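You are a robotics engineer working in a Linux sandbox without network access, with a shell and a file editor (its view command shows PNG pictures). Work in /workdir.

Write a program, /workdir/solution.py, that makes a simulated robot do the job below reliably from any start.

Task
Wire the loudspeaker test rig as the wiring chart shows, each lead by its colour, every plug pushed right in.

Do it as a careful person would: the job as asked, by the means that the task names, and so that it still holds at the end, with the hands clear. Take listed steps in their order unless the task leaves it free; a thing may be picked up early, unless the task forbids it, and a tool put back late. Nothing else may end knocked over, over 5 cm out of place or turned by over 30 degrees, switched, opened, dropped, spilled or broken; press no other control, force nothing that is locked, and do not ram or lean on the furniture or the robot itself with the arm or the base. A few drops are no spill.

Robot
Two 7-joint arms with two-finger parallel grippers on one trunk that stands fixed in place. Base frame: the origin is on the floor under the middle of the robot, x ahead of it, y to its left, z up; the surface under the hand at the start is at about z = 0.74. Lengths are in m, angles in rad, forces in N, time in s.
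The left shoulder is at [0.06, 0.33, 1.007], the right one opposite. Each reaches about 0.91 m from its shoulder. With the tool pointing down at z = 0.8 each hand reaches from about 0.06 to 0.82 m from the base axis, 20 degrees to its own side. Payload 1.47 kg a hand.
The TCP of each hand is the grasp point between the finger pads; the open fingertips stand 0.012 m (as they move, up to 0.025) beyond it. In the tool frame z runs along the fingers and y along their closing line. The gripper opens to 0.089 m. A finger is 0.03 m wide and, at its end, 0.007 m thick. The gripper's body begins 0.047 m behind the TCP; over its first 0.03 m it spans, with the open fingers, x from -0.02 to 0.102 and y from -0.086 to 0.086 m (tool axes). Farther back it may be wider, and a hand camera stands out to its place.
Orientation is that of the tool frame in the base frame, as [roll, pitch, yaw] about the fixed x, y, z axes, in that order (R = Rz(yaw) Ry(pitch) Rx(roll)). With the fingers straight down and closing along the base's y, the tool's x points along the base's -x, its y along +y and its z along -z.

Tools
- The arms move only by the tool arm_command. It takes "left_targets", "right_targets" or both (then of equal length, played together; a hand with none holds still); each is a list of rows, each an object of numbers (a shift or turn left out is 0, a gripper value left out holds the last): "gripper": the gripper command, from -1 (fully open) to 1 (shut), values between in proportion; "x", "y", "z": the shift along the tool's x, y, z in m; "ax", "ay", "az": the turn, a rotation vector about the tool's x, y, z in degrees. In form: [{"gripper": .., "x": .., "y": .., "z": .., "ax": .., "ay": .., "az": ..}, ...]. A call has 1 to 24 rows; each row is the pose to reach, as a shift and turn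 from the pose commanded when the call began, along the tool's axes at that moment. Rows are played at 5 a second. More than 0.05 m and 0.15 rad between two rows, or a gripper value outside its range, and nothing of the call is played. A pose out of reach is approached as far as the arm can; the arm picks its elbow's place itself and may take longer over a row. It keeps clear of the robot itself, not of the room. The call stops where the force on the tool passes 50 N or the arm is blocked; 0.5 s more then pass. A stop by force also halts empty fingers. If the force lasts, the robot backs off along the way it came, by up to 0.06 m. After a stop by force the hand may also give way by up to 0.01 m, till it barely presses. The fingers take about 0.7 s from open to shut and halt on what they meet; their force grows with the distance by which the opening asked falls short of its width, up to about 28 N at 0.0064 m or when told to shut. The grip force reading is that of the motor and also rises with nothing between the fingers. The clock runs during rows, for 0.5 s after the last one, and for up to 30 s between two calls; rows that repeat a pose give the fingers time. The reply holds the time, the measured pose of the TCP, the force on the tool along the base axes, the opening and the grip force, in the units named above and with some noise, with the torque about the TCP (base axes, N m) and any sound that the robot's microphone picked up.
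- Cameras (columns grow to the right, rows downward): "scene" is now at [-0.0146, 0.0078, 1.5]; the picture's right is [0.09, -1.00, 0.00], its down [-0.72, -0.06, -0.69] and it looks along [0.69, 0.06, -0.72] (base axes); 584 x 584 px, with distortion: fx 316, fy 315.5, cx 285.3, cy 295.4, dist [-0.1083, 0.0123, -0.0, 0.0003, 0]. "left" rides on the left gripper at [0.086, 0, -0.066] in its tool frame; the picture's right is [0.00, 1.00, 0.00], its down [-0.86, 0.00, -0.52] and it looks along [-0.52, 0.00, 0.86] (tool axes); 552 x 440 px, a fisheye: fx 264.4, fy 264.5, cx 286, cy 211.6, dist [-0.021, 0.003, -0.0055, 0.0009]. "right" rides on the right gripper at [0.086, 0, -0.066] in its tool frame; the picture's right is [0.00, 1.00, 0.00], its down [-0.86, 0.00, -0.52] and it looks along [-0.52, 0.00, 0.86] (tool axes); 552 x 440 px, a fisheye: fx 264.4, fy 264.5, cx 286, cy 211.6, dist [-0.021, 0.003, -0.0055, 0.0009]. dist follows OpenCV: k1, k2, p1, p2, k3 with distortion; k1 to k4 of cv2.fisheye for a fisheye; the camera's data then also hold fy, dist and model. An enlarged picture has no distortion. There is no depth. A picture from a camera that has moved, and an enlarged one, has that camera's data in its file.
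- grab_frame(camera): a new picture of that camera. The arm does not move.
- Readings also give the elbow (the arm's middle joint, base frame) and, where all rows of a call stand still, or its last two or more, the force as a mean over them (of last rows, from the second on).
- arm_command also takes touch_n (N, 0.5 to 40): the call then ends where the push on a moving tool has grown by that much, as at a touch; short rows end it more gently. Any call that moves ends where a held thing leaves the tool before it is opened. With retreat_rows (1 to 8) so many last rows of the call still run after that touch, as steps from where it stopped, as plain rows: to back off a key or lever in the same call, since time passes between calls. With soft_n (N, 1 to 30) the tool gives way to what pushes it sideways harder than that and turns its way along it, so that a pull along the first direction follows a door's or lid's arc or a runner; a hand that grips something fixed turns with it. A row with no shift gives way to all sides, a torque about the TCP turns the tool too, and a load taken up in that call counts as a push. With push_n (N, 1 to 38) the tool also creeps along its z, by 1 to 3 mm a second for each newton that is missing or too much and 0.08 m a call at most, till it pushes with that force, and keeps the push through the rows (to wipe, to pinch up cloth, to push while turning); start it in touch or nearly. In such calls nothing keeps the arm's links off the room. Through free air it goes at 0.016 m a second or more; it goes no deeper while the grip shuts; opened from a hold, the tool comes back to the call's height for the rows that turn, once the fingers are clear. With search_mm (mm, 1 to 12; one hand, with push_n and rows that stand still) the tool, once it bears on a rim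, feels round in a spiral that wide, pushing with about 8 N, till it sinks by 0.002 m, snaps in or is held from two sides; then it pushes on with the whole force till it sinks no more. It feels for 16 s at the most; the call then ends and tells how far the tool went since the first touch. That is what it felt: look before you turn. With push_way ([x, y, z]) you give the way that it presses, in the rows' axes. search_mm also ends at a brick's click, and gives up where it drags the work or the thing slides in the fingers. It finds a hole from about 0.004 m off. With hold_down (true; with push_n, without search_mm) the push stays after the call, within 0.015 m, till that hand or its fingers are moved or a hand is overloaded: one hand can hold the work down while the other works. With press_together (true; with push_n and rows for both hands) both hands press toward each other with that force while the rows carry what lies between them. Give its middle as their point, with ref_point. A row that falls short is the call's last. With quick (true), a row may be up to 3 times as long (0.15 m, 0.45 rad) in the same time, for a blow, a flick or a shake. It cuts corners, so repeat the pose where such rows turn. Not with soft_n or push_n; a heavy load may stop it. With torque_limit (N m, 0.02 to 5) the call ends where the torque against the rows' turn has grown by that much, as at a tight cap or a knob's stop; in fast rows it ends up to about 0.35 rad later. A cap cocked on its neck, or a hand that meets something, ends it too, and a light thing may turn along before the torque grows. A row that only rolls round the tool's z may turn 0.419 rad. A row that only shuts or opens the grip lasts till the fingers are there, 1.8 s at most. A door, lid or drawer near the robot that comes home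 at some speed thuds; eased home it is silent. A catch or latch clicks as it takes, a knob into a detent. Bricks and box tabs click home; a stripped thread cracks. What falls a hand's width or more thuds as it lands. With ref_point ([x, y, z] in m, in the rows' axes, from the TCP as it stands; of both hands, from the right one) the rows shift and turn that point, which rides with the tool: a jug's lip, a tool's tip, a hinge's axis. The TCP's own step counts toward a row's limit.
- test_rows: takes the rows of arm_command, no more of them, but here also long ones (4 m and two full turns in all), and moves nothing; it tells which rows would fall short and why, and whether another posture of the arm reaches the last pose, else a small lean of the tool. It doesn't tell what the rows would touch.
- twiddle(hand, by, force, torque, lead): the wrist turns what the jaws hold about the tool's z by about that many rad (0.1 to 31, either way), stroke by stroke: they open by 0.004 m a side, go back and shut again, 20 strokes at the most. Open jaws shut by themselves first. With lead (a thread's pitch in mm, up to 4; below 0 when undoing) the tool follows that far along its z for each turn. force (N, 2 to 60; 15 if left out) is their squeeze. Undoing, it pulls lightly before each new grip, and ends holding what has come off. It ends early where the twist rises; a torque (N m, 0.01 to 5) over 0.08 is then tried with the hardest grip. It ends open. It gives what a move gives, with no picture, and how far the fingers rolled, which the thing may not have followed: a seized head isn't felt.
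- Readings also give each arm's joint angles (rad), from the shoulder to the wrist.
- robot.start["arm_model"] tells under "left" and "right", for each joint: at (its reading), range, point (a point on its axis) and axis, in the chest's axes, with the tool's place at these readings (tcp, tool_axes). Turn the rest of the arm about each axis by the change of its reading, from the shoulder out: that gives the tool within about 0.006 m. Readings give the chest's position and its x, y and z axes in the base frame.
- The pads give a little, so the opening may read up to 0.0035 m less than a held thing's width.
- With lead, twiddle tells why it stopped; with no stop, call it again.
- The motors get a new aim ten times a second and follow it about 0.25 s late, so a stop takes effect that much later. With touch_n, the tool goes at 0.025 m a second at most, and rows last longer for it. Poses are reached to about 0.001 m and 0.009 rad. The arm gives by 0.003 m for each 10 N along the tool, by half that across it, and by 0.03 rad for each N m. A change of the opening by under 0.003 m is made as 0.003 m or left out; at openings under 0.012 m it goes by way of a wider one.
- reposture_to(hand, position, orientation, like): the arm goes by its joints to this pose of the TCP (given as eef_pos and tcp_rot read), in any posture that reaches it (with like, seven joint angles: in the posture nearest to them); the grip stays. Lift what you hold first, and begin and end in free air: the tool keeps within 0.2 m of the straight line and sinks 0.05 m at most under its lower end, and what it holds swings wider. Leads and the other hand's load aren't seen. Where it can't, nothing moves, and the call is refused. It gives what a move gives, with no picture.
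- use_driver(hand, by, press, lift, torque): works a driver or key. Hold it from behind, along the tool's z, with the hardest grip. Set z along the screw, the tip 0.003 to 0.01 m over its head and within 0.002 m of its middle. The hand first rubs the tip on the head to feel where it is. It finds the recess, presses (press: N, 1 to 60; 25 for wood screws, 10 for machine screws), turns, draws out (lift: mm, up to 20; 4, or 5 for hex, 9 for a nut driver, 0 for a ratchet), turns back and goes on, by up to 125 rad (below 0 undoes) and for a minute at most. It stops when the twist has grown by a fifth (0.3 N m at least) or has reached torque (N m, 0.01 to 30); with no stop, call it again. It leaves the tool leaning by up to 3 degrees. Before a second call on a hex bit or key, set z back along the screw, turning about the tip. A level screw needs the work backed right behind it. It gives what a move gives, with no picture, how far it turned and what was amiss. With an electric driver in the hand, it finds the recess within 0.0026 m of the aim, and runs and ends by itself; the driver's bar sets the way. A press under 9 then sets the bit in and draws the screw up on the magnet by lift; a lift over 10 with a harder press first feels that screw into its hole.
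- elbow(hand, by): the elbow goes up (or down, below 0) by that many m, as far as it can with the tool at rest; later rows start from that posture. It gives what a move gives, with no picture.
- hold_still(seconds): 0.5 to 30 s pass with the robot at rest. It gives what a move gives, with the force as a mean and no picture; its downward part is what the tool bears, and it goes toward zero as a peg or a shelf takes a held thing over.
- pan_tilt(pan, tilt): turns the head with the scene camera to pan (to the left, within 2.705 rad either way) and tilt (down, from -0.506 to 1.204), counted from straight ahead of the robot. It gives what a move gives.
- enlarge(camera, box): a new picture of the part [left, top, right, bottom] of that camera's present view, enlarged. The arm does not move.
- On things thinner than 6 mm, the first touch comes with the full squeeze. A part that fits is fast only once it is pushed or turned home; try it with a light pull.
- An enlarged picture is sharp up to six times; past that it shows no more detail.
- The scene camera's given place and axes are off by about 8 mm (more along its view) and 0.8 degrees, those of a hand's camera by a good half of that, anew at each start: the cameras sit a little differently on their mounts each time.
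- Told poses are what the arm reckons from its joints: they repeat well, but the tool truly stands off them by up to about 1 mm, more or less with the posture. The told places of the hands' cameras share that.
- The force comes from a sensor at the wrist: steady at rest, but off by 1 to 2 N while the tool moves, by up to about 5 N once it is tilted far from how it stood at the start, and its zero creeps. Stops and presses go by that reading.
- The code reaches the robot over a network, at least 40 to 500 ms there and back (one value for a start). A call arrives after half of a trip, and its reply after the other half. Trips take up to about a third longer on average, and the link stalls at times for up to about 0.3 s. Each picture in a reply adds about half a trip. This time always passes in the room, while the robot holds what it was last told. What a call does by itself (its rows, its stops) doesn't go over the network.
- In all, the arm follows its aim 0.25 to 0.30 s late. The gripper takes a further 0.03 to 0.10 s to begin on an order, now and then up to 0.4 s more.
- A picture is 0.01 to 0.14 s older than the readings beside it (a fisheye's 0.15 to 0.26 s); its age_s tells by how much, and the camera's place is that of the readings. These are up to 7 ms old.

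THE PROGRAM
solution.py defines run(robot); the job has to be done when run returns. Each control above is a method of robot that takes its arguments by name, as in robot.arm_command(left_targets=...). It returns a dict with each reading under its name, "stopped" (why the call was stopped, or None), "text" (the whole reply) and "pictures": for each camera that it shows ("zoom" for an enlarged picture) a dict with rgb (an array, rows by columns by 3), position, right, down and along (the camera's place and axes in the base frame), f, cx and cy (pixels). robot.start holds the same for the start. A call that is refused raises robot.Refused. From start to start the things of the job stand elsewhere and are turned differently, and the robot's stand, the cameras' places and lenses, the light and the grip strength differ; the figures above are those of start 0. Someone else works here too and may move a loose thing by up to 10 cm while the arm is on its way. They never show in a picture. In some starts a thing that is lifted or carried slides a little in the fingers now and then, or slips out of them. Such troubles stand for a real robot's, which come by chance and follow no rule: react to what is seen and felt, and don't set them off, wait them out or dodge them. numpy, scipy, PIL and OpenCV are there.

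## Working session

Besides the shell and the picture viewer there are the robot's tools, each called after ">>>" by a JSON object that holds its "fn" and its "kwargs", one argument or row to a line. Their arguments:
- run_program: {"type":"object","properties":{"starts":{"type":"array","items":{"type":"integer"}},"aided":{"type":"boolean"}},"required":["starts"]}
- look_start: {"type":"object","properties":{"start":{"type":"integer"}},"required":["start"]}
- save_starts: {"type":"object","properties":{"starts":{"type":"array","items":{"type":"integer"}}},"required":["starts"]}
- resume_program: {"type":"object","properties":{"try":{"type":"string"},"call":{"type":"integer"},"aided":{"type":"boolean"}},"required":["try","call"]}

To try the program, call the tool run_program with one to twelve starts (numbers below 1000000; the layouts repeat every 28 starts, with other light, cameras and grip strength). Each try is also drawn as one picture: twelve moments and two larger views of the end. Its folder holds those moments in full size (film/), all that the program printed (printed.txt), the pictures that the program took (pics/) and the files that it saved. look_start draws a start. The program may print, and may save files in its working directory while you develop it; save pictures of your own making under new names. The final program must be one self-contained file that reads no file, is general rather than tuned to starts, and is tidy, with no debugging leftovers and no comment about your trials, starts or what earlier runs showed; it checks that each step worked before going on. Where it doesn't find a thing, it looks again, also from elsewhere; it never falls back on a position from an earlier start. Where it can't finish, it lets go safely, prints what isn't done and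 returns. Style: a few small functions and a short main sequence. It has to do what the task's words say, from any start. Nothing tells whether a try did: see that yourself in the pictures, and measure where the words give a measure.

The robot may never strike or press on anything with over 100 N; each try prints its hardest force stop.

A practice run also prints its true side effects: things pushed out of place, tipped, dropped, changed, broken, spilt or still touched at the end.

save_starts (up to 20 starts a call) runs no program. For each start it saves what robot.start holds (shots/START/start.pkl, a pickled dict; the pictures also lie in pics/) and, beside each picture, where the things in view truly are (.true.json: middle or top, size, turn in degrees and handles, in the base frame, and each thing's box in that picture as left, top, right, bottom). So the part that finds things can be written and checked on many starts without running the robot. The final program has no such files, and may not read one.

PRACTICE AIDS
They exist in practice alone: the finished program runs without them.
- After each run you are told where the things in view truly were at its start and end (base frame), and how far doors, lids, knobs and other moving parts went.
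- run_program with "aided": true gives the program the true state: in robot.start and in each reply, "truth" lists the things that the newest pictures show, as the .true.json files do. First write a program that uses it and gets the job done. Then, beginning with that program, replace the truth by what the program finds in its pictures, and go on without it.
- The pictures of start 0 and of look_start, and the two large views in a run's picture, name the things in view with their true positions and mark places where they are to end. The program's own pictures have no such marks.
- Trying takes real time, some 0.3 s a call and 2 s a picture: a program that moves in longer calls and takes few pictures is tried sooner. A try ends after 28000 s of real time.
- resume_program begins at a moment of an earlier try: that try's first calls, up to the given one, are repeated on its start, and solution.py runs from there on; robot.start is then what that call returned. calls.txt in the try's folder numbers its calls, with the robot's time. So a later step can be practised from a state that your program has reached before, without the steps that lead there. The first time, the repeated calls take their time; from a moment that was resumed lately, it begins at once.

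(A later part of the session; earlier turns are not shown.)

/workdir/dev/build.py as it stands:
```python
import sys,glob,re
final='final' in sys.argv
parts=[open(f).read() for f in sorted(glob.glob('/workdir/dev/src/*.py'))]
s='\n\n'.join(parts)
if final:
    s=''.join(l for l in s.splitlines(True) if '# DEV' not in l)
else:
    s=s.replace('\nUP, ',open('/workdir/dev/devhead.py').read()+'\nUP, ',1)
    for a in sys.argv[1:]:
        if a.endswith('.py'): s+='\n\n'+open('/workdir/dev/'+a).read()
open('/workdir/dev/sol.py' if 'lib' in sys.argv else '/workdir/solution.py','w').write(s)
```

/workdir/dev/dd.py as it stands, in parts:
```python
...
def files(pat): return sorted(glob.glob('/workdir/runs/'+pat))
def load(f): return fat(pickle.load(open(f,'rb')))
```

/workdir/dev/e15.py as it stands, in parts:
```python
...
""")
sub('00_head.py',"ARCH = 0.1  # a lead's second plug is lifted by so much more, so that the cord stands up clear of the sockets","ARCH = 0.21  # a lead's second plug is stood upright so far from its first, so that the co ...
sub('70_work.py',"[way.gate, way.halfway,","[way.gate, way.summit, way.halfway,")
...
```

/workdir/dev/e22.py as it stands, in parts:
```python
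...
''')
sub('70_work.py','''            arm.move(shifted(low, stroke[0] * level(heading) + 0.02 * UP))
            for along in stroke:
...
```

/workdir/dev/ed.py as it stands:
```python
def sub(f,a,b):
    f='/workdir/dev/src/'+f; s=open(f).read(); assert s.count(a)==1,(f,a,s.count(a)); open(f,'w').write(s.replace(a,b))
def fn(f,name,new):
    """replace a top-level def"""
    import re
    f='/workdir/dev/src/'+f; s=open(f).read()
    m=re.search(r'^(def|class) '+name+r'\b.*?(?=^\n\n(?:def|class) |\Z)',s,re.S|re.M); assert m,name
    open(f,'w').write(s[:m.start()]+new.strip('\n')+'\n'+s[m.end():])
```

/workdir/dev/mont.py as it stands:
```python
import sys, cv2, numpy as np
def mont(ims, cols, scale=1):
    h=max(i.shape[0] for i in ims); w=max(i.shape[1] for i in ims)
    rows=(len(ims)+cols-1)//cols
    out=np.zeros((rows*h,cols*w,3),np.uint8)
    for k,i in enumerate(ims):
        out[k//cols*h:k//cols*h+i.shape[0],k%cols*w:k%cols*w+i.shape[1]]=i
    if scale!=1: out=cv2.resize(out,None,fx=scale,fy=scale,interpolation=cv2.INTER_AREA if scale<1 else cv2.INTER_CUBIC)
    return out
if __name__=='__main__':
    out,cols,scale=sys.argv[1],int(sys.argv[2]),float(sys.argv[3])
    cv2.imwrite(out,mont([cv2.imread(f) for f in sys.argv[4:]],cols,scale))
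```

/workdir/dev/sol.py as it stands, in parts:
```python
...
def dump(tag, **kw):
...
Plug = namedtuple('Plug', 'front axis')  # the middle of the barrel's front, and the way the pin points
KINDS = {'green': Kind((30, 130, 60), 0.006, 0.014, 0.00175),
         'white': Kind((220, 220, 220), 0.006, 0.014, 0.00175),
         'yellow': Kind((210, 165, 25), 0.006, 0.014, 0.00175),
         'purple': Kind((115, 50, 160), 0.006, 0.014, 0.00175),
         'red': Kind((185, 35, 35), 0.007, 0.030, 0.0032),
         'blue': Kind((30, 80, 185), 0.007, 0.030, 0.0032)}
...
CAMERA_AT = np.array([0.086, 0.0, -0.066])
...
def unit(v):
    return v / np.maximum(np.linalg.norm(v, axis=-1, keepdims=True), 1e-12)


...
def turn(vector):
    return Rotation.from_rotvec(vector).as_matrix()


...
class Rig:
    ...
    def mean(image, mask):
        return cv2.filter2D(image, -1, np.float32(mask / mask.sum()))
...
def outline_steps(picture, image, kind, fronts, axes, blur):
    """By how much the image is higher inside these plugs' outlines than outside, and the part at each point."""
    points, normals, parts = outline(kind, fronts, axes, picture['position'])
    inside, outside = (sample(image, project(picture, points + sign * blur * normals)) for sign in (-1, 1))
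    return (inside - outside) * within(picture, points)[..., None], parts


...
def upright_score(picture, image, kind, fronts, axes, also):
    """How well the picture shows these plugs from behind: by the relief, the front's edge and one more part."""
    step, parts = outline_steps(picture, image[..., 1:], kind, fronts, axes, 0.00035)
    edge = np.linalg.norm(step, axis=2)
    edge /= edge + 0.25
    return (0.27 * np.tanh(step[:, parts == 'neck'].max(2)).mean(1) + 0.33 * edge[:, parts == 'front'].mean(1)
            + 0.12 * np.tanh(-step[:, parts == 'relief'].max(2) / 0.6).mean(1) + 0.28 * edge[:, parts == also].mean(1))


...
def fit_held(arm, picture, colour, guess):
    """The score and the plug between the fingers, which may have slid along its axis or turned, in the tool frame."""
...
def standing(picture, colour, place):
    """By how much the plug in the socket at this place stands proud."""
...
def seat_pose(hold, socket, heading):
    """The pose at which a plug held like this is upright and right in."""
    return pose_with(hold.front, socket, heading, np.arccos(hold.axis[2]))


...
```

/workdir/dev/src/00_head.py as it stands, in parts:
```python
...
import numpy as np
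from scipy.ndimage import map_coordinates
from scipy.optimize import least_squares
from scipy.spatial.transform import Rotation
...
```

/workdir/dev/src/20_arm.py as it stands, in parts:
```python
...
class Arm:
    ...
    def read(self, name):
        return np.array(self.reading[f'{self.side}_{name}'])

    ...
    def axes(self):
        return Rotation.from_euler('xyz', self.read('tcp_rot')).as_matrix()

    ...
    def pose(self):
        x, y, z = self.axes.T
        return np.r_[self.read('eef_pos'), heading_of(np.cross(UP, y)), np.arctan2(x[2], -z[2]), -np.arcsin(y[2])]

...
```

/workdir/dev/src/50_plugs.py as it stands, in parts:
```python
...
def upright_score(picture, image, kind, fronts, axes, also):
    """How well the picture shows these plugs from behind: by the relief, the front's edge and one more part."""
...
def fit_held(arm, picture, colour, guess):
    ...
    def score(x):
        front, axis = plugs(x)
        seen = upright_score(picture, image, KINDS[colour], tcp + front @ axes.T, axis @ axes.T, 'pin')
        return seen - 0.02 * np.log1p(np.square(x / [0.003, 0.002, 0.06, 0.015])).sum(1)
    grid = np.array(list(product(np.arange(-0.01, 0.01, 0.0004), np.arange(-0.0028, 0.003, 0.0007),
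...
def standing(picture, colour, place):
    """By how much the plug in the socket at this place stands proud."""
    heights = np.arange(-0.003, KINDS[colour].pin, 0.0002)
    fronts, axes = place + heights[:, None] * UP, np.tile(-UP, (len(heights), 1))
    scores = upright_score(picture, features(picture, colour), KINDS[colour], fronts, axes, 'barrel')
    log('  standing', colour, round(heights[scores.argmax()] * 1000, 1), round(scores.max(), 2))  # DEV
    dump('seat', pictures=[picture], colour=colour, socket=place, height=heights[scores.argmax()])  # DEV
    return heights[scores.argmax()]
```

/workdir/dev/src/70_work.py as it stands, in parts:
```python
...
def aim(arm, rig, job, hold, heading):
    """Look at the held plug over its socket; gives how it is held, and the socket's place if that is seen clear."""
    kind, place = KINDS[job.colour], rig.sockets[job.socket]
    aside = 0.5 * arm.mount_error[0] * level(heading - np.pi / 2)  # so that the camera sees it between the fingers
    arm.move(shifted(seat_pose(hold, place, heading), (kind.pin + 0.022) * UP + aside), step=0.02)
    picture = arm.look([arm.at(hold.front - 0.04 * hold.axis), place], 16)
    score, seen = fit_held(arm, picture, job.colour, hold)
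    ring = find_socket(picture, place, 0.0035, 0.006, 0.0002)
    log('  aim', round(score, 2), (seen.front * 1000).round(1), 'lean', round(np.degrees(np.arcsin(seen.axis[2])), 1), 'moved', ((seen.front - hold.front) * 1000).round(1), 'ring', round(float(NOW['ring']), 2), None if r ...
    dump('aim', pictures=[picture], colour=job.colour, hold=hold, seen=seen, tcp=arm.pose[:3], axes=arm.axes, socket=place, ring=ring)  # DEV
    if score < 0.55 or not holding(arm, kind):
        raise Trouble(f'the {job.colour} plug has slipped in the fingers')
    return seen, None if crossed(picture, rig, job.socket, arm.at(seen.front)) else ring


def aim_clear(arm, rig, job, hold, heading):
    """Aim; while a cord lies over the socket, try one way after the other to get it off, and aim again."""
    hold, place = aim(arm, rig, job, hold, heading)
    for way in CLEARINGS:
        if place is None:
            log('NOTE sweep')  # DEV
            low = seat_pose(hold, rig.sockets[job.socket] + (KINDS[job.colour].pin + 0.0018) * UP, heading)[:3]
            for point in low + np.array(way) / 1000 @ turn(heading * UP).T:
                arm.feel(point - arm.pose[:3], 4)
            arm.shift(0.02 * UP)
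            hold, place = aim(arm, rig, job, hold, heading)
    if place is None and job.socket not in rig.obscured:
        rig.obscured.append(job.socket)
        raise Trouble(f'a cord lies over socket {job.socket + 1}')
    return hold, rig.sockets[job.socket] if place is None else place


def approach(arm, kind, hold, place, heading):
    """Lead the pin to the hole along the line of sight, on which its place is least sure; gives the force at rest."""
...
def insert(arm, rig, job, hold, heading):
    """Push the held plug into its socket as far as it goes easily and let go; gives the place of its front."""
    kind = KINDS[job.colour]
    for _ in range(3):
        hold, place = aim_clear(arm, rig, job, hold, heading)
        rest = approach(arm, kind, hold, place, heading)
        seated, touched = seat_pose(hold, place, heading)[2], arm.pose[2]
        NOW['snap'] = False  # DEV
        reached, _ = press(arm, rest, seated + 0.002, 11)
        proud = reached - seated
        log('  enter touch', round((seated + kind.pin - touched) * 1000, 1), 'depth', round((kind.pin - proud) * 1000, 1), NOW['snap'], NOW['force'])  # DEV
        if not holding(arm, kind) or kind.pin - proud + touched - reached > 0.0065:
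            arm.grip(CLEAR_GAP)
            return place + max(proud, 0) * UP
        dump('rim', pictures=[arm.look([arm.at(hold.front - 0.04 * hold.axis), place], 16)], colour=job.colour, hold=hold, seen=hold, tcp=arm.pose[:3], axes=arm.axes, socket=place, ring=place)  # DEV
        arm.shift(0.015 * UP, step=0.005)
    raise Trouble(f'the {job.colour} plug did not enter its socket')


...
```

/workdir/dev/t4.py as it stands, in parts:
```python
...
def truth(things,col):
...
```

View /workdir/view/a.png

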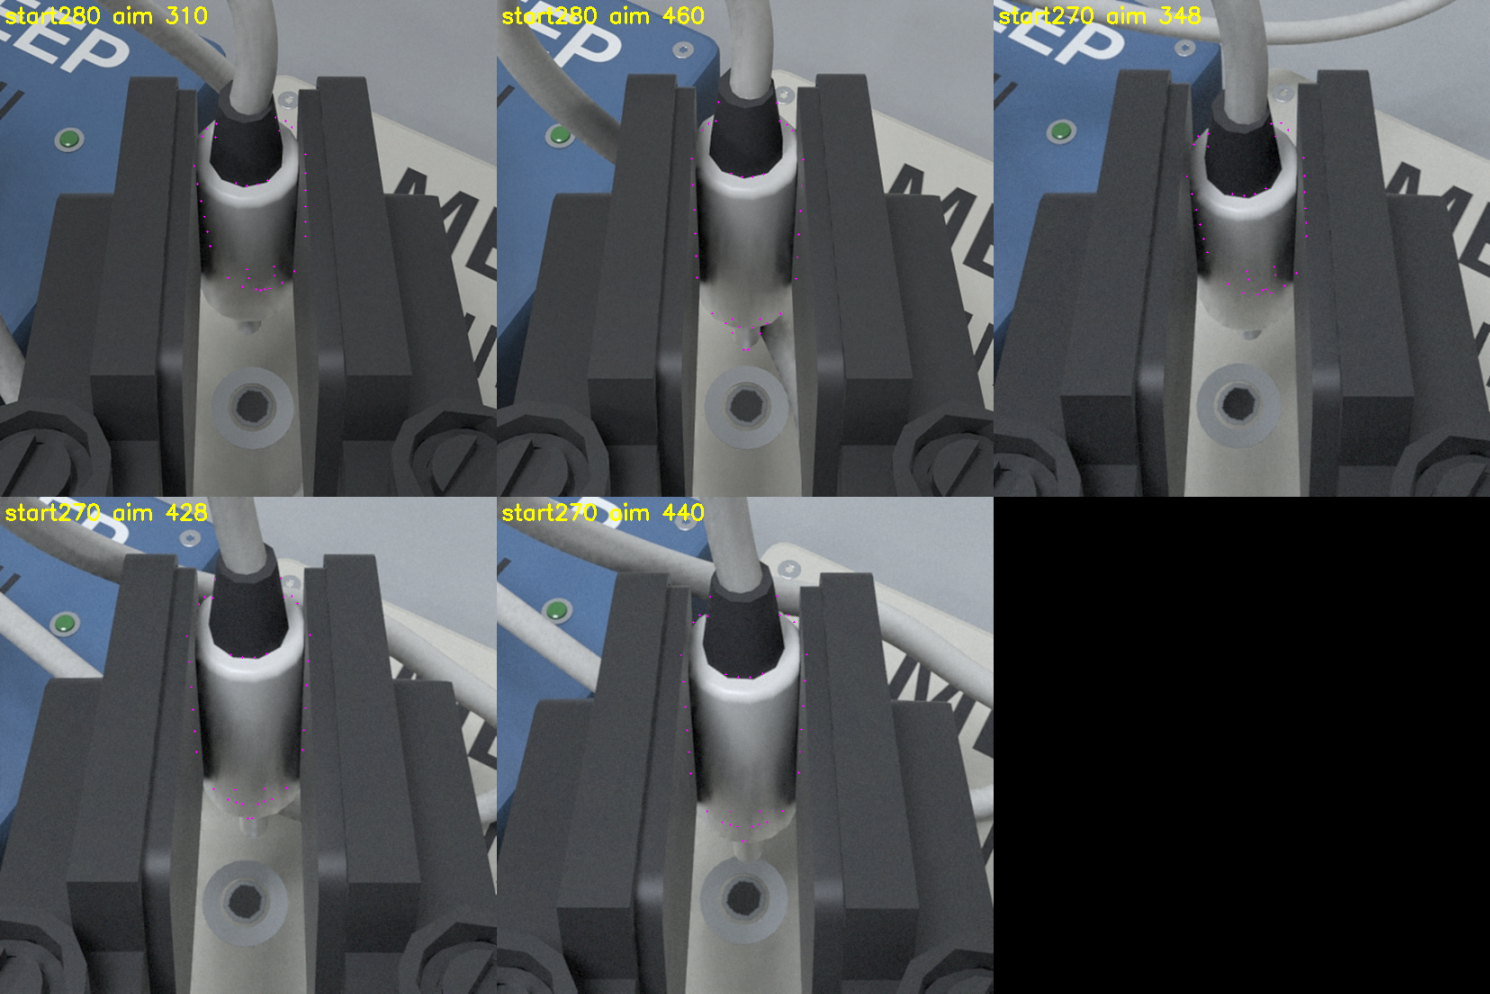

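```bash
cd /workdir/dev; python3 build.py lib; cat dd.py; cat > t46.py <<'E'
from t4 import *
import sys,glob,sol
from multiprocessing import Pool
class A: pass
def up(c,sharp,w):
    def f(picture,image,kind,fronts,axes,also):
        step, parts = outline_steps(picture, image[..., 1:], kind, fronts, axes, 0.00035)
        s=step
        if sharp: s=step-outline_steps(picture, image[..., 1:], kind, fronts, axes, 0.00035*w)[0]/w
        edge = np.linalg.norm(s, axis=2)
        edge /= edge + c
        return (0.27 * np.tanh(step[:, parts == 'neck'].max(2)).mean(1) + 0.33 * edge[:, parts == 'front'].mean(1)
            + 0.12 * np.tanh(-step[:, parts == 'relief'].max(2) / 0.6).mean(1) + 0.28 * edge[:, parts == also].mean(1))
    return f
V=eval(sys.argv[1])
def one(f):
    d=load(f); p=d['pictures'][0]
    a=A(); a.axes=d['axes']; a.pose=d['tcp']
    hold=Plug(**d['hold'])
    try: T=truth(d['things'],d['colour'])
    except Exception: T=[]
    if not T: return None
    t=min(T,key=lambda t:np.linalg.norm(t.front-d['tcp']))
    if np.linalg.norm(t.front-d['tcp'])>0.06: return None
    tf,ta=(t.front-d['tcp'])@d['axes'],t.axis@d['axes']; k=KINDS[d['colour']]
    out=[]
    for v in V:
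        sol.upright_score=up(*v)
        s,q=fit_held(a,p,d['colour'],hold)
        tip=q.front+k.pin*q.axis; e=tip-(tf+k.pin*ta); sight=unit(tip-CAMERA_AT)
        out.append([s,np.degrees(np.arcsin(q.axis[2])-np.arcsin(ta[2])),e@np.cross(sight,[0,1,0])*1000,e[1]*1000,e@sight*1000])
    return f[8:],d['t'],d['colour'],np.degrees(np.arcsin(ta[2])),np.array(out)
if __name__=='__main__':
    F=sorted(sum([glob.glob('../runs/'+a+'/d*_aim.pkl') for a in sys.argv[3:]],[]))
    if sys.argv[2]!='all': F=[f for f in F if load(f)['colour']==sys.argv[2]]
    with Pool(2) as P: R=[r for r in P.map(one,F) if r]
    pickle.dump(R,open('t46.pkl','wb'))
    X=np.array([r[4] for r in R]); print(len(R))
    for i,v in enumerate(V):
        x=X[:,i]; m=np.median(x,0)
        print(v,'score pct',np.percentile(x[:,0],[0,2,10,50]).round(2),'med',m[1:].round(2),'lean',np.percentile(np.abs(x[:,1]-m[1]),[50,90,97,100]).round(1),'perp',np.percentile(np.abs(x[:,2]-m[2]),[50,90,97,100]).round(2),'y',np.percentile(np.abs(x[:,3]-m[3]),[50,90,97,100]).round(2))
    for r in R:
        if np.abs(r[4][:,1]).max()>4.5 or np.abs(r[4][:,2]-np.median(X[:,0,2])).max()>2: print(r[0][:13],r[1],r[2],'%.0f'%r[3],' | '.join('%.2f %.0f %.1f %.1f'%tuple(x[:4]) for x in r[4]))
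E
export OMP_NUM_THREADS=1; time python3 t46.py '[(0.25,0,0),(0.1,0,0),(0.12,1,3),(0.06,1,3),(0.06,1,2)]' white '07[56]_*' '086_*'
```

```text
import pickle,glob,cv2,numpy as np
def fat(v):
    if isinstance(v,dict): return {k:(cv2.imdecode(x,1) if k=='rgb' and x.ndim<3 else fat(x)) for k,x in v.items()}
    if isinstance(v,list): return [fat(x) for x in v]
    return v
def files(pat): return sorted(glob.glob('/workdir/runs/'+pat))
def load(f): return fat(pickle.load(open(f,'rb')))
0Traceback (most recent call last):
  File "/workdir/dev/t46.py", line 40, in <module>
    x=X[:,i]; m=np.median(x,0)
      ~^^^^^
IndexError: too many indices for array: array is 1-dimensional, but 2 were indexed

real	0m3.862s
user	0m3.350s
sys	0m0.389s
```

```bash
cd /workdir/dev; cat devhead.py; python3 - <<'E'
from t4 import *
f=files('086_start280/d*_aim.pkl')[2]; d=load(f); print(d.keys()); 
for k in d:
    if k not in('pictures',): print(k, str(d[k])[:600])
E
```

```text
import pickle, time, os
np.set_printoptions(precision=4, suppress=True, linewidth=200)
_log = open('log.txt', 'w') if __name__ != 'sol' else None
_dump = []
NOW = {}
def log(*a):
    print('[%s #%s c%.0f]' % (NOW.get('t'), NOW.get('n'), time.process_time()), *a, file=_log, flush=True)
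def dump(tag, **kw):
    if _log is None: return
    def slim(v):
        if isinstance(v, dict): return {k: (cv2.imencode('.png', x)[1] if k == 'rgb' else slim(x)) for k, x in v.items() if k not in ('maps',)}
        if isinstance(v, list): return [slim(x) for x in v]
        if hasattr(v, '_asdict'): return dict(v._asdict())
        return v
    _dump.append(1)
    pickle.dump(slim(dict(kw, t=NOW.get('t'), truth=NOW.get('truth'))), open('d%03d_%s.pkl' % (len(_dump), tag), 'wb'))
class Spy:
    def __init__(s, robot): s._r = robot; NOW['n'] = 0
    def __getattr__(s, name):
        f = getattr(s._r, name)
        if name in ('start', 'Refused'): return f
        def call(**kw):
            NOW['n'] += 1
            r = f(**kw)
            NOW['t'] = r.get('time_s', NOW.get('t')); NOW['truth'] = r.get('truth')
            odd = {k: v for k, v in r.items() if v is not None and not k.startswith(('left_', 'right_', 'chest', 'head', 'time', 'text', 'truth', 'pictures', 'taken', 'left joints', 'right joints', 'hardest', 'stops so far'))}
            odd = {k: str(v)[:90] for k, v in odd.items() if 'as was asked' not in str(v) and k != 'heard' or k == 'heard' and v != 'snap'}
            if odd and name not in ('enlarge', 'grab_frame'): log('   !', name, odd)
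            return r
        return call
dict_keys(['pictures', 'colour', 'hold', 'seen', 'tcp', 'axes', 'socket', 'ring', 't', 'truth'])
colour white
hold {'front': array([-0.0184,  0.    ,  0.0271]), 'axis': array([-0.975 , -0.    ,  0.2221])}
seen {'front': array([-0.0181,  0.0002,  0.0268]), 'axis': array([-0.9769,  0.001 ,  0.2138])}
tcp [ 0.357  -0.034   0.8465]
axes [[ 0.064  -0.9654  0.2529]
 [-0.2145 -0.2608 -0.9412]
 [ 0.9746  0.006  -0.2238]]
socket [ 0.3626 -0.0558  0.7865]
ring [ 0.3624 -0.0561  0.7865]
t 238.4
truth [{'name': 'green lead', 'centre': [0.467, -0.147, 0.892], 'corners': [[0.387, -0.08, 0.822], [0.385, -0.08, 0.832], [0.528, -0.22, 0.827], [0.528, -0.22, 0.832]], 'top_z': 0.938}, {'name': 'green plug', 'centre': [0.387, -0.08, 0.798], 'size': [0.012, 0.012, 0.052], 'yaw': -77.0, 'tilt': 0, 'foot_top_z': [0.772, 0.824]}, {'name': 'green plug', 'centre': [0.527, -0.22, 0.798], 'size': [0.012, 0.012, 0.052], 'yaw': -107.0, 'tilt': 0, 'foot_top_z': [0.772, 0.824]}, {'name': 'white lead', 'centre': [0.474, -0.103, 0.823], 'corners': [[0.362, -0.056, 0.863], [0.362, -0.057, 0.868], [0.61, -0.124, 0
```

```bash
cd /workdir/dev; sed -i "s/d\['things'\]/d['truth']/" t46.py; export OMP_NUM_THREADS=1; time python3 t46.py '[(0.25,0,0),(0.1,0,0),(0.12,1,3),(0.06,1,3),(0.06,1,2)]' white '07[56]_*' '086_*'
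```

```text
123
(0.25, 0, 0) score pct [0.54 0.56 0.6  0.66] med [ 0.53 -0.07 -0.58  0.74] lean [ 1.1 13.4 37.6 54.2] perp [ 0.66  8.34 20.33 33.69] y [ 1.35  3.31 11.57 21.02]
(0.1, 0, 0) score pct [0.66 0.68 0.73 0.78] med [ 0.63 -0.01 -0.6   0.73] lean [ 1.1 12.2 37.5 54.1] perp [ 0.64  8.29 20.97 33.64] y [ 1.39  3.09 11.53 21.03]
(0.12, 1, 3) score pct [0.57 0.6  0.64 0.69] med [ 0.36  0.28 -0.58  0.69] lean [ 1.3 14.6 34.4 54.4] perp [ 0.79  9.01 22.85 33.46] y [ 1.33  3.23 10.39 23.16]
(0.06, 1, 3) score pct [0.66 0.68 0.72 0.77] med [ 0.12  0.36 -0.57  0.66] lean [ 1.1 15.6 34.7 54.6] perp [ 0.69  8.54 23.14 33.4 ] y [ 1.35  3.07 10.6  23.14]
(0.06, 1, 2) score pct [0.61 0.65 0.69 0.74] med [ 0.11  0.3  -0.71  0.73] lean [ 1.3 17.7 34.6 54.6] perp [ 0.67  9.71 22.89 33.39] y [ 1.3   2.98 10.65 21.38]
075_start224/ 538.1 white 21 0.61 -15 10.3 -1.1 | 0.76 0 0.4 -0.8 | 0.61 -14 10.0 -0.7 | 0.73 -17 11.4 -1.3 | 0.72 0 0.4 -0.8
075_start224/ 761.4 white 14 0.66 -0 0.7 -1.7 | 0.78 -0 0.7 -1.7 | 0.64 -2 2.1 -1.2 | 0.74 -2 2.1 -1.2 | 0.73 -1 1.0 -2.1
075_start224/ 1053.5 white 15 0.57 9 -5.2 0.8 | 0.68 9 -5.2 0.8 | 0.60 0 0.9 -2.4 | 0.71 0 1.0 -2.3 | 0.65 -10 7.3 -1.1
075_start224/ 1063.2 white 17 0.62 -1 1.4 -1.6 | 0.73 -1 1.3 -1.6 | 0.66 -1 1.0 -0.2 | 0.73 -0 1.0 -0.2 | 0.69 -2 2.0 0.4
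075_start224/ 1080.2 white 16 0.65 -3 1.4 -1.3 | 0.77 -3 1.4 -1.3 | 0.66 -2 1.3 -1.2 | 0.73 -5 3.1 -1.1 | 0.71 -3 1.5 -1.3
075_start242/ 230.1 white 12 0.67 -1 1.8 0.9 | 0.77 -1 1.8 1.0 | 0.71 -1 2.1 0.6 | 0.78 -2 2.4 0.7 | 0.75 -1 2.0 0.3
075_start242/ 305.5 white 13 0.57 6 -4.3 1.1 | 0.70 6 -4.3 1.1 | 0.60 -1 0.4 1.4 | 0.68 -1 0.4 1.3 | 0.64 -2 0.8 1.2
075_start246/ 86.6 white 12 0.73 0 -0.5 0.4 | 0.83 0 -0.4 0.4 | 0.72 -14 8.3 1.9 | 0.84 0 -0.3 0.2 | 0.79 -0 -0.2 0.0
075_start251/ 267.1 white 13 0.72 -0 1.1 0.2 | 0.82 -0 1.1 0.1 | 0.76 -3 2.8 0.2 | 0.84 -3 2.8 0.2 | 0.80 -3 2.8 0.2
076_start224/ 321.0 white -41 0.65 54 6.1 17.2 | 0.75 54 6.0 16.7 | 0.68 54 6.0 16.6 | 0.77 54 6.0 16.6 | 0.73 54 6.1 16.7
076_start224/ 337.2 white -42 0.68 55 6.3 15.2 | 0.79 55 6.3 15.2 | 0.70 55 6.3 15.2 | 0.79 55 6.3 15.2 | 0.76 55 6.3 15.2
076_start242/ 326.2 white 18 0.56 4 -2.8 0.3 | 0.68 3 -2.2 1.1 | 0.57 -3 1.5 0.4 | 0.66 -3 1.5 0.4 | 0.61 -19 11.9 0.5
076_start242/ 340.7 white 19 0.58 5 -4.2 -1.6 | 0.70 5 -4.2 -1.7 | 0.70 -10 5.9 0.8 | 0.76 -10 5.8 0.8 | 0.69 -3 1.8 0.4
086_start270/ 348.0 white 18 0.56 7 -5.8 1.5 | 0.67 7 -5.8 1.5 | 0.59 -2 0.6 -0.6 | 0.68 -2 0.6 -0.7 | 0.64 -3 1.5 -1.1
086_start270/ 361.4 white 18 0.54 6 -5.3 3.0 | 0.68 14 -10.3 0.6 | 0.69 -4 1.4 0.7 | 0.76 -4 1.4 0.7 | 0.73 -4 1.4 0.7
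086_start270/ 427.6 white -22 0.61 38 12.5 18.3 | 0.73 38 12.4 18.3 | 0.69 34 14.1 18.7 | 0.78 34 14.1 18.7 | 0.75 34 14.1 18.8
086_start270/ 440.0 white -24 0.59 40 8.8 20.4 | 0.72 40 8.8 20.4 | 0.63 38 9.5 22.6 | 0.71 38 9.5 22.6 | 0.70 36 10.7 20.7
086_start275/ 342.2 white 10 0.71 2 0.3 -0.1 | 0.81 2 0.4 0.1 | 0.72 -1 2.0 -0.3 | 0.82 -1 1.9 -0.3 | 0.78 2 0.3 0.4
086_start280/ 310.4 white 25 0.56 -1 28.9 -4.0 | 0.68 -1 28.9 -4.0 | 0.62 -11 33.7 -5.4 | 0.71 -11 33.8 -5.3 | 0.67 -10 33.7 -5.4
086_start280/ 322.9 white -6 0.58 32 19.5 2.9 | 0.70 32 19.5 2.9 | 0.63 20 25.0 3.3 | 0.71 20 25.1 3.2 | 0.69 20 25.0 3.1
086_start280/ 335.7 white -7 0.57 39 16.0 0.9 | 0.70 39 16.0 1.1 | 0.64 20 24.9 0.6 | 0.72 20 24.8 0.5 | 0.67 21 24.7 0.4
086_start280/ 351.7 white 18 0.60 15 22.8 -3.7 | 0.73 15 22.8 -3.7 | 0.65 24 18.0 -4.3 | 0.72 25 17.1 -3.2 | 0.68 25 17.0 -3.4
086_start280/ 360.6 white 14 0.60 28 16.5 -5.8 | 0.74 20 20.8 -4.9 | 0.65 28 16.6 -6.2 | 0.72 29 15.6 -5.3 | 0.69 30 15.5 -5.3
086_start280/ 368.3 white 16 0.68 27 -18.6 0.1 | 0.79 27 -18.7 0.1 | 0.65 25 -17.8 0.1 | 0.74 32 -22.1 2.0 | 0.75 27 -19.1 0.7
086_start280/ 376.5 white 14 0.69 29 15.5 -10.0 | 0.80 29 15.5 -9.9 | 0.68 29 15.8 -8.2 | 0.75 29 15.5 -8.5 | 0.75 30 15.4 -8.6
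086_start280/ 384.7 white 14 0.66 27 -19.3 1.9 | 0.76 27 -19.3 1.9 | 0.64 28 -19.6 1.4 | 0.74 30 -21.1 1.7 | 0.71 30 -21.0 1.7
086_start280/ 394.8 white 6 0.66 36 -21.8 -5.8 | 0.78 35 -21.2 -5.3 | 0.70 36 -21.7 -6.3 | 0.76 36 -21.8 -3.6 | 0.67 36 -21.8 -3.7
086_start280/ 459.6 white 18 0.66 -7 33.6 6.4 | 0.77 -7 33.6 6.5 | 0.68 -7 33.6 6.3 | 0.77 -7 33.7 6.3 | 0.73 -7 33.7 6.3
real	4m10.548s
user	6m15.256s
sys	1m45.225s
```

```bash
cd /workdir/dev; python3 - <<'E'
s=open('t46.py').read()
s=s.replace("""        s=step
        if sharp: s=step-outline_steps(picture, image[..., 1:], kind, fronts, axes, 0.00035*w)[0]/w
        edge = np.linalg.norm(s, axis=2)
""","""        edge = np.linalg.norm(step, axis=2)
        if sharp: edge=(edge-sharp*np.linalg.norm(outline_steps(picture, image[..., 1:], kind, fronts, axes, 0.00035*w)[0],axis=2)/w).clip(0)
""")
s=s.replace("    out=[]\n","    if abs(tf[1])>0.003 or not 0<ta[2]<0.5 or abs(ta[1])>0.1 or abs(tf[0]+0.019)>0.008: return None\n    out=[]\n")
open('t46.py','w').write(s)
E
export OMP_NUM_THREADS=1; time python3 t46.py '[(0.25,0,0),(0.12,1,3),(0.06,1,3),(0.12,0.7,3),(0.06,1,2)]' white '07[56]_*' '086_*'
```

```text
106
(0.25, 0, 0) score pct [0.54 0.56 0.62 0.67] med [ 0.45 -0.1  -0.56  0.5 ] lean [ 0.9  3.2  8.6 27. ] perp [ 0.56  1.74  5.64 19.21] y [1.18 2.03 2.51 3.58]
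(0.12, 1, 3) score pct [0.5  0.54 0.61 0.67] med [ 0.44  0.   -0.54  0.62] lean [ 0.9  3.2  6.5 31.4] perp [ 0.59  1.56  5.57 22.51] y [1.21 1.97 2.41 2.95]
(0.06, 1, 3) score pct [0.54 0.59 0.68 0.75] med [ 0.41 -0.01 -0.58  0.61] lean [ 0.8  2.7  5.6 30.8] perp [ 0.57  1.51  2.83 22.02] y [1.2  2.02 2.4  3.09]
(0.12, 0.7, 3) score pct [0.53 0.57 0.64 0.7 ] med [ 0.44 -0.05 -0.56  0.62] lean [ 0.8  3.1  6.5 30.8] perp [ 0.58  1.55  5.56 21.97] y [1.18 1.99 2.44 2.95]
(0.06, 1, 2) score pct [0.55 0.59 0.65 0.72] med [ 0.4   0.06 -0.54  0.72] lean [ 0.8  3.1  9.7 31.1] perp [ 0.57  1.5   5.4  22.24] y [1.21 2.06 2.37 2.89]
075_start224/ 538.1 white 21 0.61 -15 10.3 -1.1 | 0.60 -14 9.9 -1.3 | 0.73 0 0.4 -0.9 | 0.63 -15 10.3 -1.1 | 0.64 -14 9.8 -1.3
075_start224/ 1053.5 white 15 0.57 9 -5.2 0.8 | 0.58 2 -0.3 -0.2 | 0.65 2 -0.3 -0.2 | 0.63 3 -0.5 -0.2 | 0.62 2 -0.0 -1.5
075_start242/ 230.1 white 12 0.67 -1 1.8 0.9 | 0.62 -4 4.1 1.0 | 0.68 -0 1.8 1.0 | 0.68 -0 1.8 1.0 | 0.68 -0 1.8 0.9
075_start242/ 305.5 white 13 0.57 6 -4.3 1.1 | 0.56 -1 0.4 1.2 | 0.64 -1 0.4 1.2 | 0.59 6 -4.4 1.0 | 0.59 -1 0.4 1.2
076_start242/ 326.2 white 18 0.56 4 -2.8 0.3 | 0.53 -2 0.9 0.3 | 0.54 -0 -0.1 -1.6 | 0.53 0 -0.5 0.7 | 0.59 -3 1.5 0.3
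076_start242/ 340.7 white 19 0.58 5 -4.2 -1.6 | 0.55 -5 3.0 -1.5 | 0.60 -5 3.0 -1.5 | 0.57 -5 3.0 -1.5 | 0.60 -10 6.1 0.8
086_start270/ 348.0 white 18 0.56 7 -5.8 1.5 | 0.50 7 -5.8 1.4 | 0.58 7 -5.8 1.4 | 0.57 7 -5.8 1.5 | 0.55 -2 0.5 -0.2
086_start270/ 361.4 white 18 0.54 6 -5.3 3.0 | 0.64 -4 1.4 0.7 | 0.67 -4 1.5 1.0 | 0.65 -4 1.4 0.7 | 0.64 -4 1.5 0.9
086_start280/ 368.3 white 16 0.68 27 -18.6 0.1 | 0.59 29 -20.1 -0.2 | 0.73 29 -20.3 1.7 | 0.65 29 -19.9 -0.1 | 0.69 29 -20.5 1.6
086_start280/ 384.7 white 14 0.66 27 -19.3 1.9 | 0.60 32 -22.5 1.4 | 0.66 31 -22.0 1.8 | 0.62 31 -22.0 1.8 | 0.59 31 -22.2 1.6
real	3m40.324s
user	5m38.643s
sys	1m26.383s
```

```bash
cd /workdir/dev; python3 - <<'E'
s=open('t46.py').read()
s=s.replace("V=eval(sys.argv[1])","""V=eval(sys.argv[1])
import inspect
src=inspect.getsource(sol.fit_held).replace('0.02 * np.log1p','PW * np.log1p'); exec(src,sol.__dict__); fit_held=sol.fit_held""")
s=s.replace("sol.upright_score=up(*v)","sol.upright_score=up(*v[:3]); sol.PW=v[3]")
open('t46.py','w').write(s)
E
export OMP_NUM_THREADS=1; time python3 t46.py '[(0.25,0,0,0.02),(0.06,1,3,0.02),(0.06,1,3,0.03)]' all '076_*' '086_*'
```

```text
158
(0.25, 0, 0, 0.02) score pct [0.54 0.58 0.7  0.77] med [ 0.26  0.03  0.38 -0.49] lean [ 0.8  2.   5.4 27.2] perp [ 0.63  1.47  4.36 19.33] y [0.74 1.63 2.2  2.66]
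(0.06, 1, 3, 0.02) score pct [0.54 0.66 0.74 0.84] med [ 0.25  0.05  0.39 -0.48] lean [ 0.8  1.9  5.3 31. ] perp [ 0.62  1.42  2.95 22.07] y [0.73 1.6  2.15 2.66]
(0.06, 1, 3, 0.03) score pct [0.58 0.63 0.74 0.83] med [ 0.26  0.06  0.34 -0.47] lean [ 0.8  1.9  5.1 31. ] perp [ 0.61  1.35  2.41 22.07] y [0.69 1.46 2.14 2.72]
076_start242/ 326.2 white 18 0.56 4 -2.8 0.3 | 0.54 -0 -0.1 -1.6 | 0.58 -2 1.1 0.3
076_start242/ 340.7 white 19 0.58 5 -4.2 -1.6 | 0.60 -5 3.0 -1.5 | 0.66 -3 1.6 -0.1
076_start244/ 337.2 green 9 0.79 4 -2.2 -0.3 | 0.85 4 -2.1 -0.4 | 0.84 4 -2.1 -0.4
076_start244/ 538.0 yellow 11 0.77 2 -2.0 -0.1 | 0.82 2 -2.0 -0.3 | 0.82 2 -2.0 -0.3
076_start244/ 738.4 blue 6 0.76 6 -4.6 -1.8 | 0.84 6 -4.5 -2.1 | 0.84 6 -4.5 -2.1
076_start247/ 783.6 blue 10 0.77 5 -3.0 -2.2 | 0.85 5 -3.0 -2.2 | 0.85 5 -2.9 -2.2
086_start260/ 296.7 yellow 13 0.76 1 -2.0 1.3 | 0.82 1 -2.0 1.3 | 0.82 1 -2.0 1.3
086_start270/ 348.0 white 18 0.56 7 -5.8 1.5 | 0.58 7 -5.8 1.4 | 0.60 -2 0.4 -0.6
086_start270/ 361.4 white 18 0.54 6 -5.3 3.0 | 0.67 -4 1.5 1.0 | 0.60 6 -5.0 0.5
086_start274/ 1023.8 blue 7 0.79 6 -1.4 -1.6 | 0.88 6 -1.4 -1.6 | 0.88 6 -1.4 -1.6
086_start280/ 368.3 white 16 0.68 27 -18.6 0.1 | 0.73 29 -20.3 1.7 | 0.66 29 -20.0 -0.1
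086_start280/ 384.7 white 14 0.66 27 -19.3 1.9 | 0.66 31 -22.0 1.8 | 0.64 31 -22.0 1.8
real	3m5.122s
user	4m54.055s
sys	1m9.775s
```

```bash
cd /workdir/dev; cat > t47.py <<'E'
from t4 import *
import sys,glob,sol
from multiprocessing import Pool
def up(c,sharp,w):
    def f(picture,image,kind,fronts,axes,also):
        step, parts = outline_steps(picture, image[..., 1:], kind, fronts, axes, 0.00035)
        edge = np.linalg.norm(step, axis=2)
        if sharp: edge=(edge-sharp*np.linalg.norm(outline_steps(picture, image[..., 1:], kind, fronts, axes, 0.00035*w)[0],axis=2)/w).clip(0)
        edge /= edge + c
        return (0.27 * np.tanh(step[:, parts == 'neck'].max(2)).mean(1) + 0.33 * edge[:, parts == 'front'].mean(1)
            + 0.12 * np.tanh(-step[:, parts == 'relief'].max(2) / 0.6).mean(1) + 0.28 * edge[:, parts == also].mean(1))
    return f
sol.log=lambda *a:None
V=[(0.25,0,0),(0.06,1,3)]
def one(f):
    d=load(f); p=d['pictures'][0]; col=d['colour']; out=[]
    T=[t['centre'][2]*1000-(798 if KINDS[col].pin<0.02 else 790) for t in d['truth'] or [] if t['name'].startswith(col+' plug') and np.linalg.norm((t['centre']-d['socket'])[:2])<0.015]
    for v in V:
        sol.upright_score=up(*v); out.append(sol.standing(p,col,d['socket'])*1000)
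    return f[8:20],d['t'],col,T[0] if T else np.nan,out
if __name__=='__main__':
    F=sorted(sum([glob.glob('../runs/'+a+'/d*_seat.pkl') for a in sys.argv[1:]],[]))
    with Pool(2) as P: R=P.map(one,F)
    X=np.array([r[4] for r in R]); T=np.array([r[3] for r in R]); ok=np.abs(T)<0.5
    print(len(R),ok.sum()); print(np.percentile(X[ok],[0,2,10,50,90,98,100],axis=0).T.round(1))
    for r in R:
        if abs(r[4][0]-r[4][1])>0.45 or r[3]>0.5 or max(r[4])>0.7: print(*r[:3],round(r[3],1),np.round(r[4],1))
E
export OMP_NUM_THREADS=1; time python3 t47.py '07[56]_*' '086_*'
```

```text
364 296
[[-2.  -1.2 -0.8 -0.4  0.4  1.5  3. ]
 [-3.  -1.6 -1.  -0.4  0.4  1.8  3.2]]
075_start224 355.8 green 0.0 [2.2 2.2]
075_start224 368.5 green 0.0 [2.4 2.6]
075_start224 381.3 green 0.0 [1.4 1.8]
075_start224 1138.4 white 0.0 [2.8 2.8]
075_start224 1153.1 white 0.0 [2.2 2.2]
075_start224 1166.8 white 0.0 [3.  3.2]
075_start224 1179.6 white 0.0 [2.6 2.6]
075_start224 1265.7 red 0.0 [-0.8 -3. ]
075_start224 1465.2 yellow 0.0 [0.8 0.8]
075_start226 121.0 green 0.0 [-1.  -1.8]
075_start226 389.4 red 0.0 [ 0.  -0.6]
075_start226 797.4 purple nan [ 0.4 -0.4]
075_start229 604.5 blue 0.0 [0.6 0.8]
075_start242 341.4 white 0.0 [1.2 1.2]
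075_start243 428.0 red 0.0 [0.8 0.2]
075_start243 846.8 purple 0.0 [0.8 0.6]
075_start245 360.0 red 0.0 [-0.6 -1.6]
075_start245 552.2 yellow 0.0 [1. 1.]
075_start247 659.4 blue 4.0 [3.4 3.4]
075_start247 679.3 blue 4.0 [4. 4.]
075_start247 700.8 blue 4.0 [3.6 3.6]
075_start247 722.2 blue 4.0 [3.4 3.4]
075_start248 773.0 blue 0.0 [0.8 0.8]
075_start250 610.9 yellow 0.0 [0.4 0.8]
075_start250 938.0 purple nan [0.8 0.6]
075_start251 487.3 yellow 0.0 [1. 1.]
076_start224 964.9 blue 3.0 [1.6 1.6]
076_start224 984.3 blue 3.0 [2. 2.]
076_start224 999.3 blue 3.0 [2.4 2.4]
076_start224 1016.0 blue 3.0 [1.8 1.6]
086_start252 396.6 white 0.0 [0.8 0.8]
086_start252 482.3 red 0.0 [ 1.4 -2. ]
086_start252 506.0 red 0.0 [ 0.8 -2.2]
086_start252 592.7 red 0.0 [0.8 0.8]
086_start252 888.2 blue 0.0 [0.8 0.8]
086_start260 192.3 green 0.0 [-0.2 -0.8]
086_start261 140.7 green 0.0 [-0.2 -0.8]
086_start265 120.5 green 0.0 [-0.6 -1.4]
086_start272 345.5 green 0.0 [-0.8 -1.6]
086_start274 318.7 green 0.0 [-0.8 -1.6]
086_start308 522.9 red 0.0 [-0.4 -2.8]
086_start308 878.5 blue 0.0 [ 0.2 -0.4]
real	0m12.801s
user	0m20.389s
sys	0m3.490s
```

```bash
cd /workdir/dev; cat ed.py; python3 - <<'E'
from ed import *
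fn('50_plugs.py','upright_score','''def upright_score(picture, image, kind, fronts, axes, held):
    """How well the picture shows these plugs from behind: by the relief, the front's edge, and the pin or barrel."""
    step, parts = outline_steps(picture, image[..., 1:], kind, fronts, axes, 0.00035)
    edge, also = np.linalg.norm(step, axis=2), 'pin' if held else 'barrel'
    if held:  # only sharp edges count, not the soft ones of the fingers' shadows
        wide, _ = outline_steps(picture, image[..., 1:], kind, fronts, axes, 0.00105)
        edge = 4 * (edge - np.linalg.norm(wide, axis=2) / 3).clip(0)
    edge /= edge + 0.25
    return (0.27 * np.tanh(step[:, parts == 'neck'].max(2)).mean(1) + 0.33 * edge[:, parts == 'front'].mean(1)
            + 0.12 * np.tanh(-step[:, parts == 'relief'].max(2) / 0.6).mean(1) + 0.28 * edge[:, parts == also].mean(1))
''')
sub('50_plugs.py',"axis @ axes.T, 'pin')","axis @ axes.T, held=True)")
sub('50_plugs.py',"seen - 0.02 * np.log1p","seen - 0.03 * np.log1p")
sub('50_plugs.py',"fronts, axes, 'barrel')","fronts, axes, held=False)")
sub('70_work.py',"""    hold, place = aim(arm, rig, job, hold, heading)
    for way""","""    seen, place = aim(arm, rig, job, hold, heading)
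    for way""")
sub('70_work.py',"low = seat_pose(hold, rig.sockets","low = seat_pose(seen, rig.sockets")
sub('70_work.py',"            hold, place = aim(arm","            seen, place = aim(arm")
sub('70_work.py',"    return hold, rig.sockets[job.socket] if","    return seen, rig.sockets[job.socket] if")
sub('70_work.py',"""        hold, place = aim_clear(arm, rig, job, hold, heading)
        rest = approach(arm, kind, hold, place, heading)
        seated, touched = seat_pose(hold, place, heading)[2], arm.pose[2]""","""        seen, place = aim_clear(arm, rig, job, hold, heading)
        rest = approach(arm, kind, seen, place, heading)
        seated, touched = seat_pose(seen, place, heading)[2], arm.pose[2]""")
sub('70_work.py',"colour=job.colour, hold=hold, seen=hold, tcp","colour=job.colour, hold=hold, seen=seen, tcp")
sub('00_head.py',"from scipy.ndimage import map_coordinates\n","")
E
grep -n map_coord src/*; python3 build.py lib; cat > t48.py <<'E'
from t4 import *
import sys,glob,sol
from multiprocessing import Pool
class A: pass
def one(f):
    d=load(f); p=d['pictures'][0]
    a=A(); a.axes=d['axes']; a.pose=d['tcp']
    hold=Plug(**d['hold']); out=[]
    for ang,sl in (0,0),(0.45,0),(-0.45,0),(0,0.018),(0,-0.018):
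        piv=hold.front-0.02*hold.axis; ax=turn([0,ang,0])@hold.axis
        out.append(fit_held(a,p,d['colour'],Plug(piv+(0.02+sl)*ax,ax))[0])
    return d['colour'],np.round(out,2)
if __name__=='__main__':
    F=sorted(glob.glob('../runs/086_*/d*_aim.pkl'))[::7]
    with Pool(2) as P:
        for r in P.map(one,F): print(*r)
E
export OMP_NUM_THREADS=1; time python3 t48.py
```

```text
def sub(f,a,b):
    f='/workdir/dev/src/'+f; s=open(f).read(); assert s.count(a)==1,(f,a,s.count(a)); open(f,'w').write(s.replace(a,b))
def fn(f,name,new):
    """replace a top-level def"""
    import re
    f='/workdir/dev/src/'+f; s=open(f).read()
    m=re.search(r'^(def|class) '+name+r'\b.*?(?=^\n\n(?:def|class) |\Z)',s,re.S|re.M); assert m,name
    open(f,'w').write(s[:m.start()]+new.strip('\n')+'\n'+s[m.end():])
green [0.85 0.39 0.71 0.46 0.52]
yellow [0.85 0.39 0.65 0.44 0.55]
yellow [0.82 0.36 0.6  0.33 0.57]
red [0.85 0.52 0.61 0.4  0.6 ]
red [0.9  0.46 0.6  0.39 0.58]
purple [0.86 0.52 0.66 0.41 0.55]
yellow [0.81 0.51 0.67 0.36 0.6 ]
green [0.78 0.37 0.62 0.47 0.48]
red [0.85 0.34 0.53 0.36 0.58]
white [0.82 0.46 0.71 0.42 0.5 ]
yellow [0.69 0.5  0.59 0.45 0.66]
green [0.84 0.47 0.7  0.42 0.63]
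purple [0.76 0.61 0.59 0.52 0.59]
red [0.91 0.34 0.63 0.39 0.57]
purple [0.84 0.44 0.59 0.37 0.64]
white [0.64 0.54 0.69 0.42 0.45]
red [0.85 0.34 0.67 0.41 0.62]
purple [0.83 0.49 0.62 0.4  0.65]
yellow [0.83 0.52 0.64 0.34 0.56]
green [0.71 0.57 0.64 0.43 0.59]
blue [0.89 0.42 0.61 0.4  0.54]
white [0.81 0.26 0.63 0.39 0.51]
purple [0.82 0.41 0.67 0.39 0.59]
real	0m54.439s
user	1m26.430s
sys	0m18.731s
```

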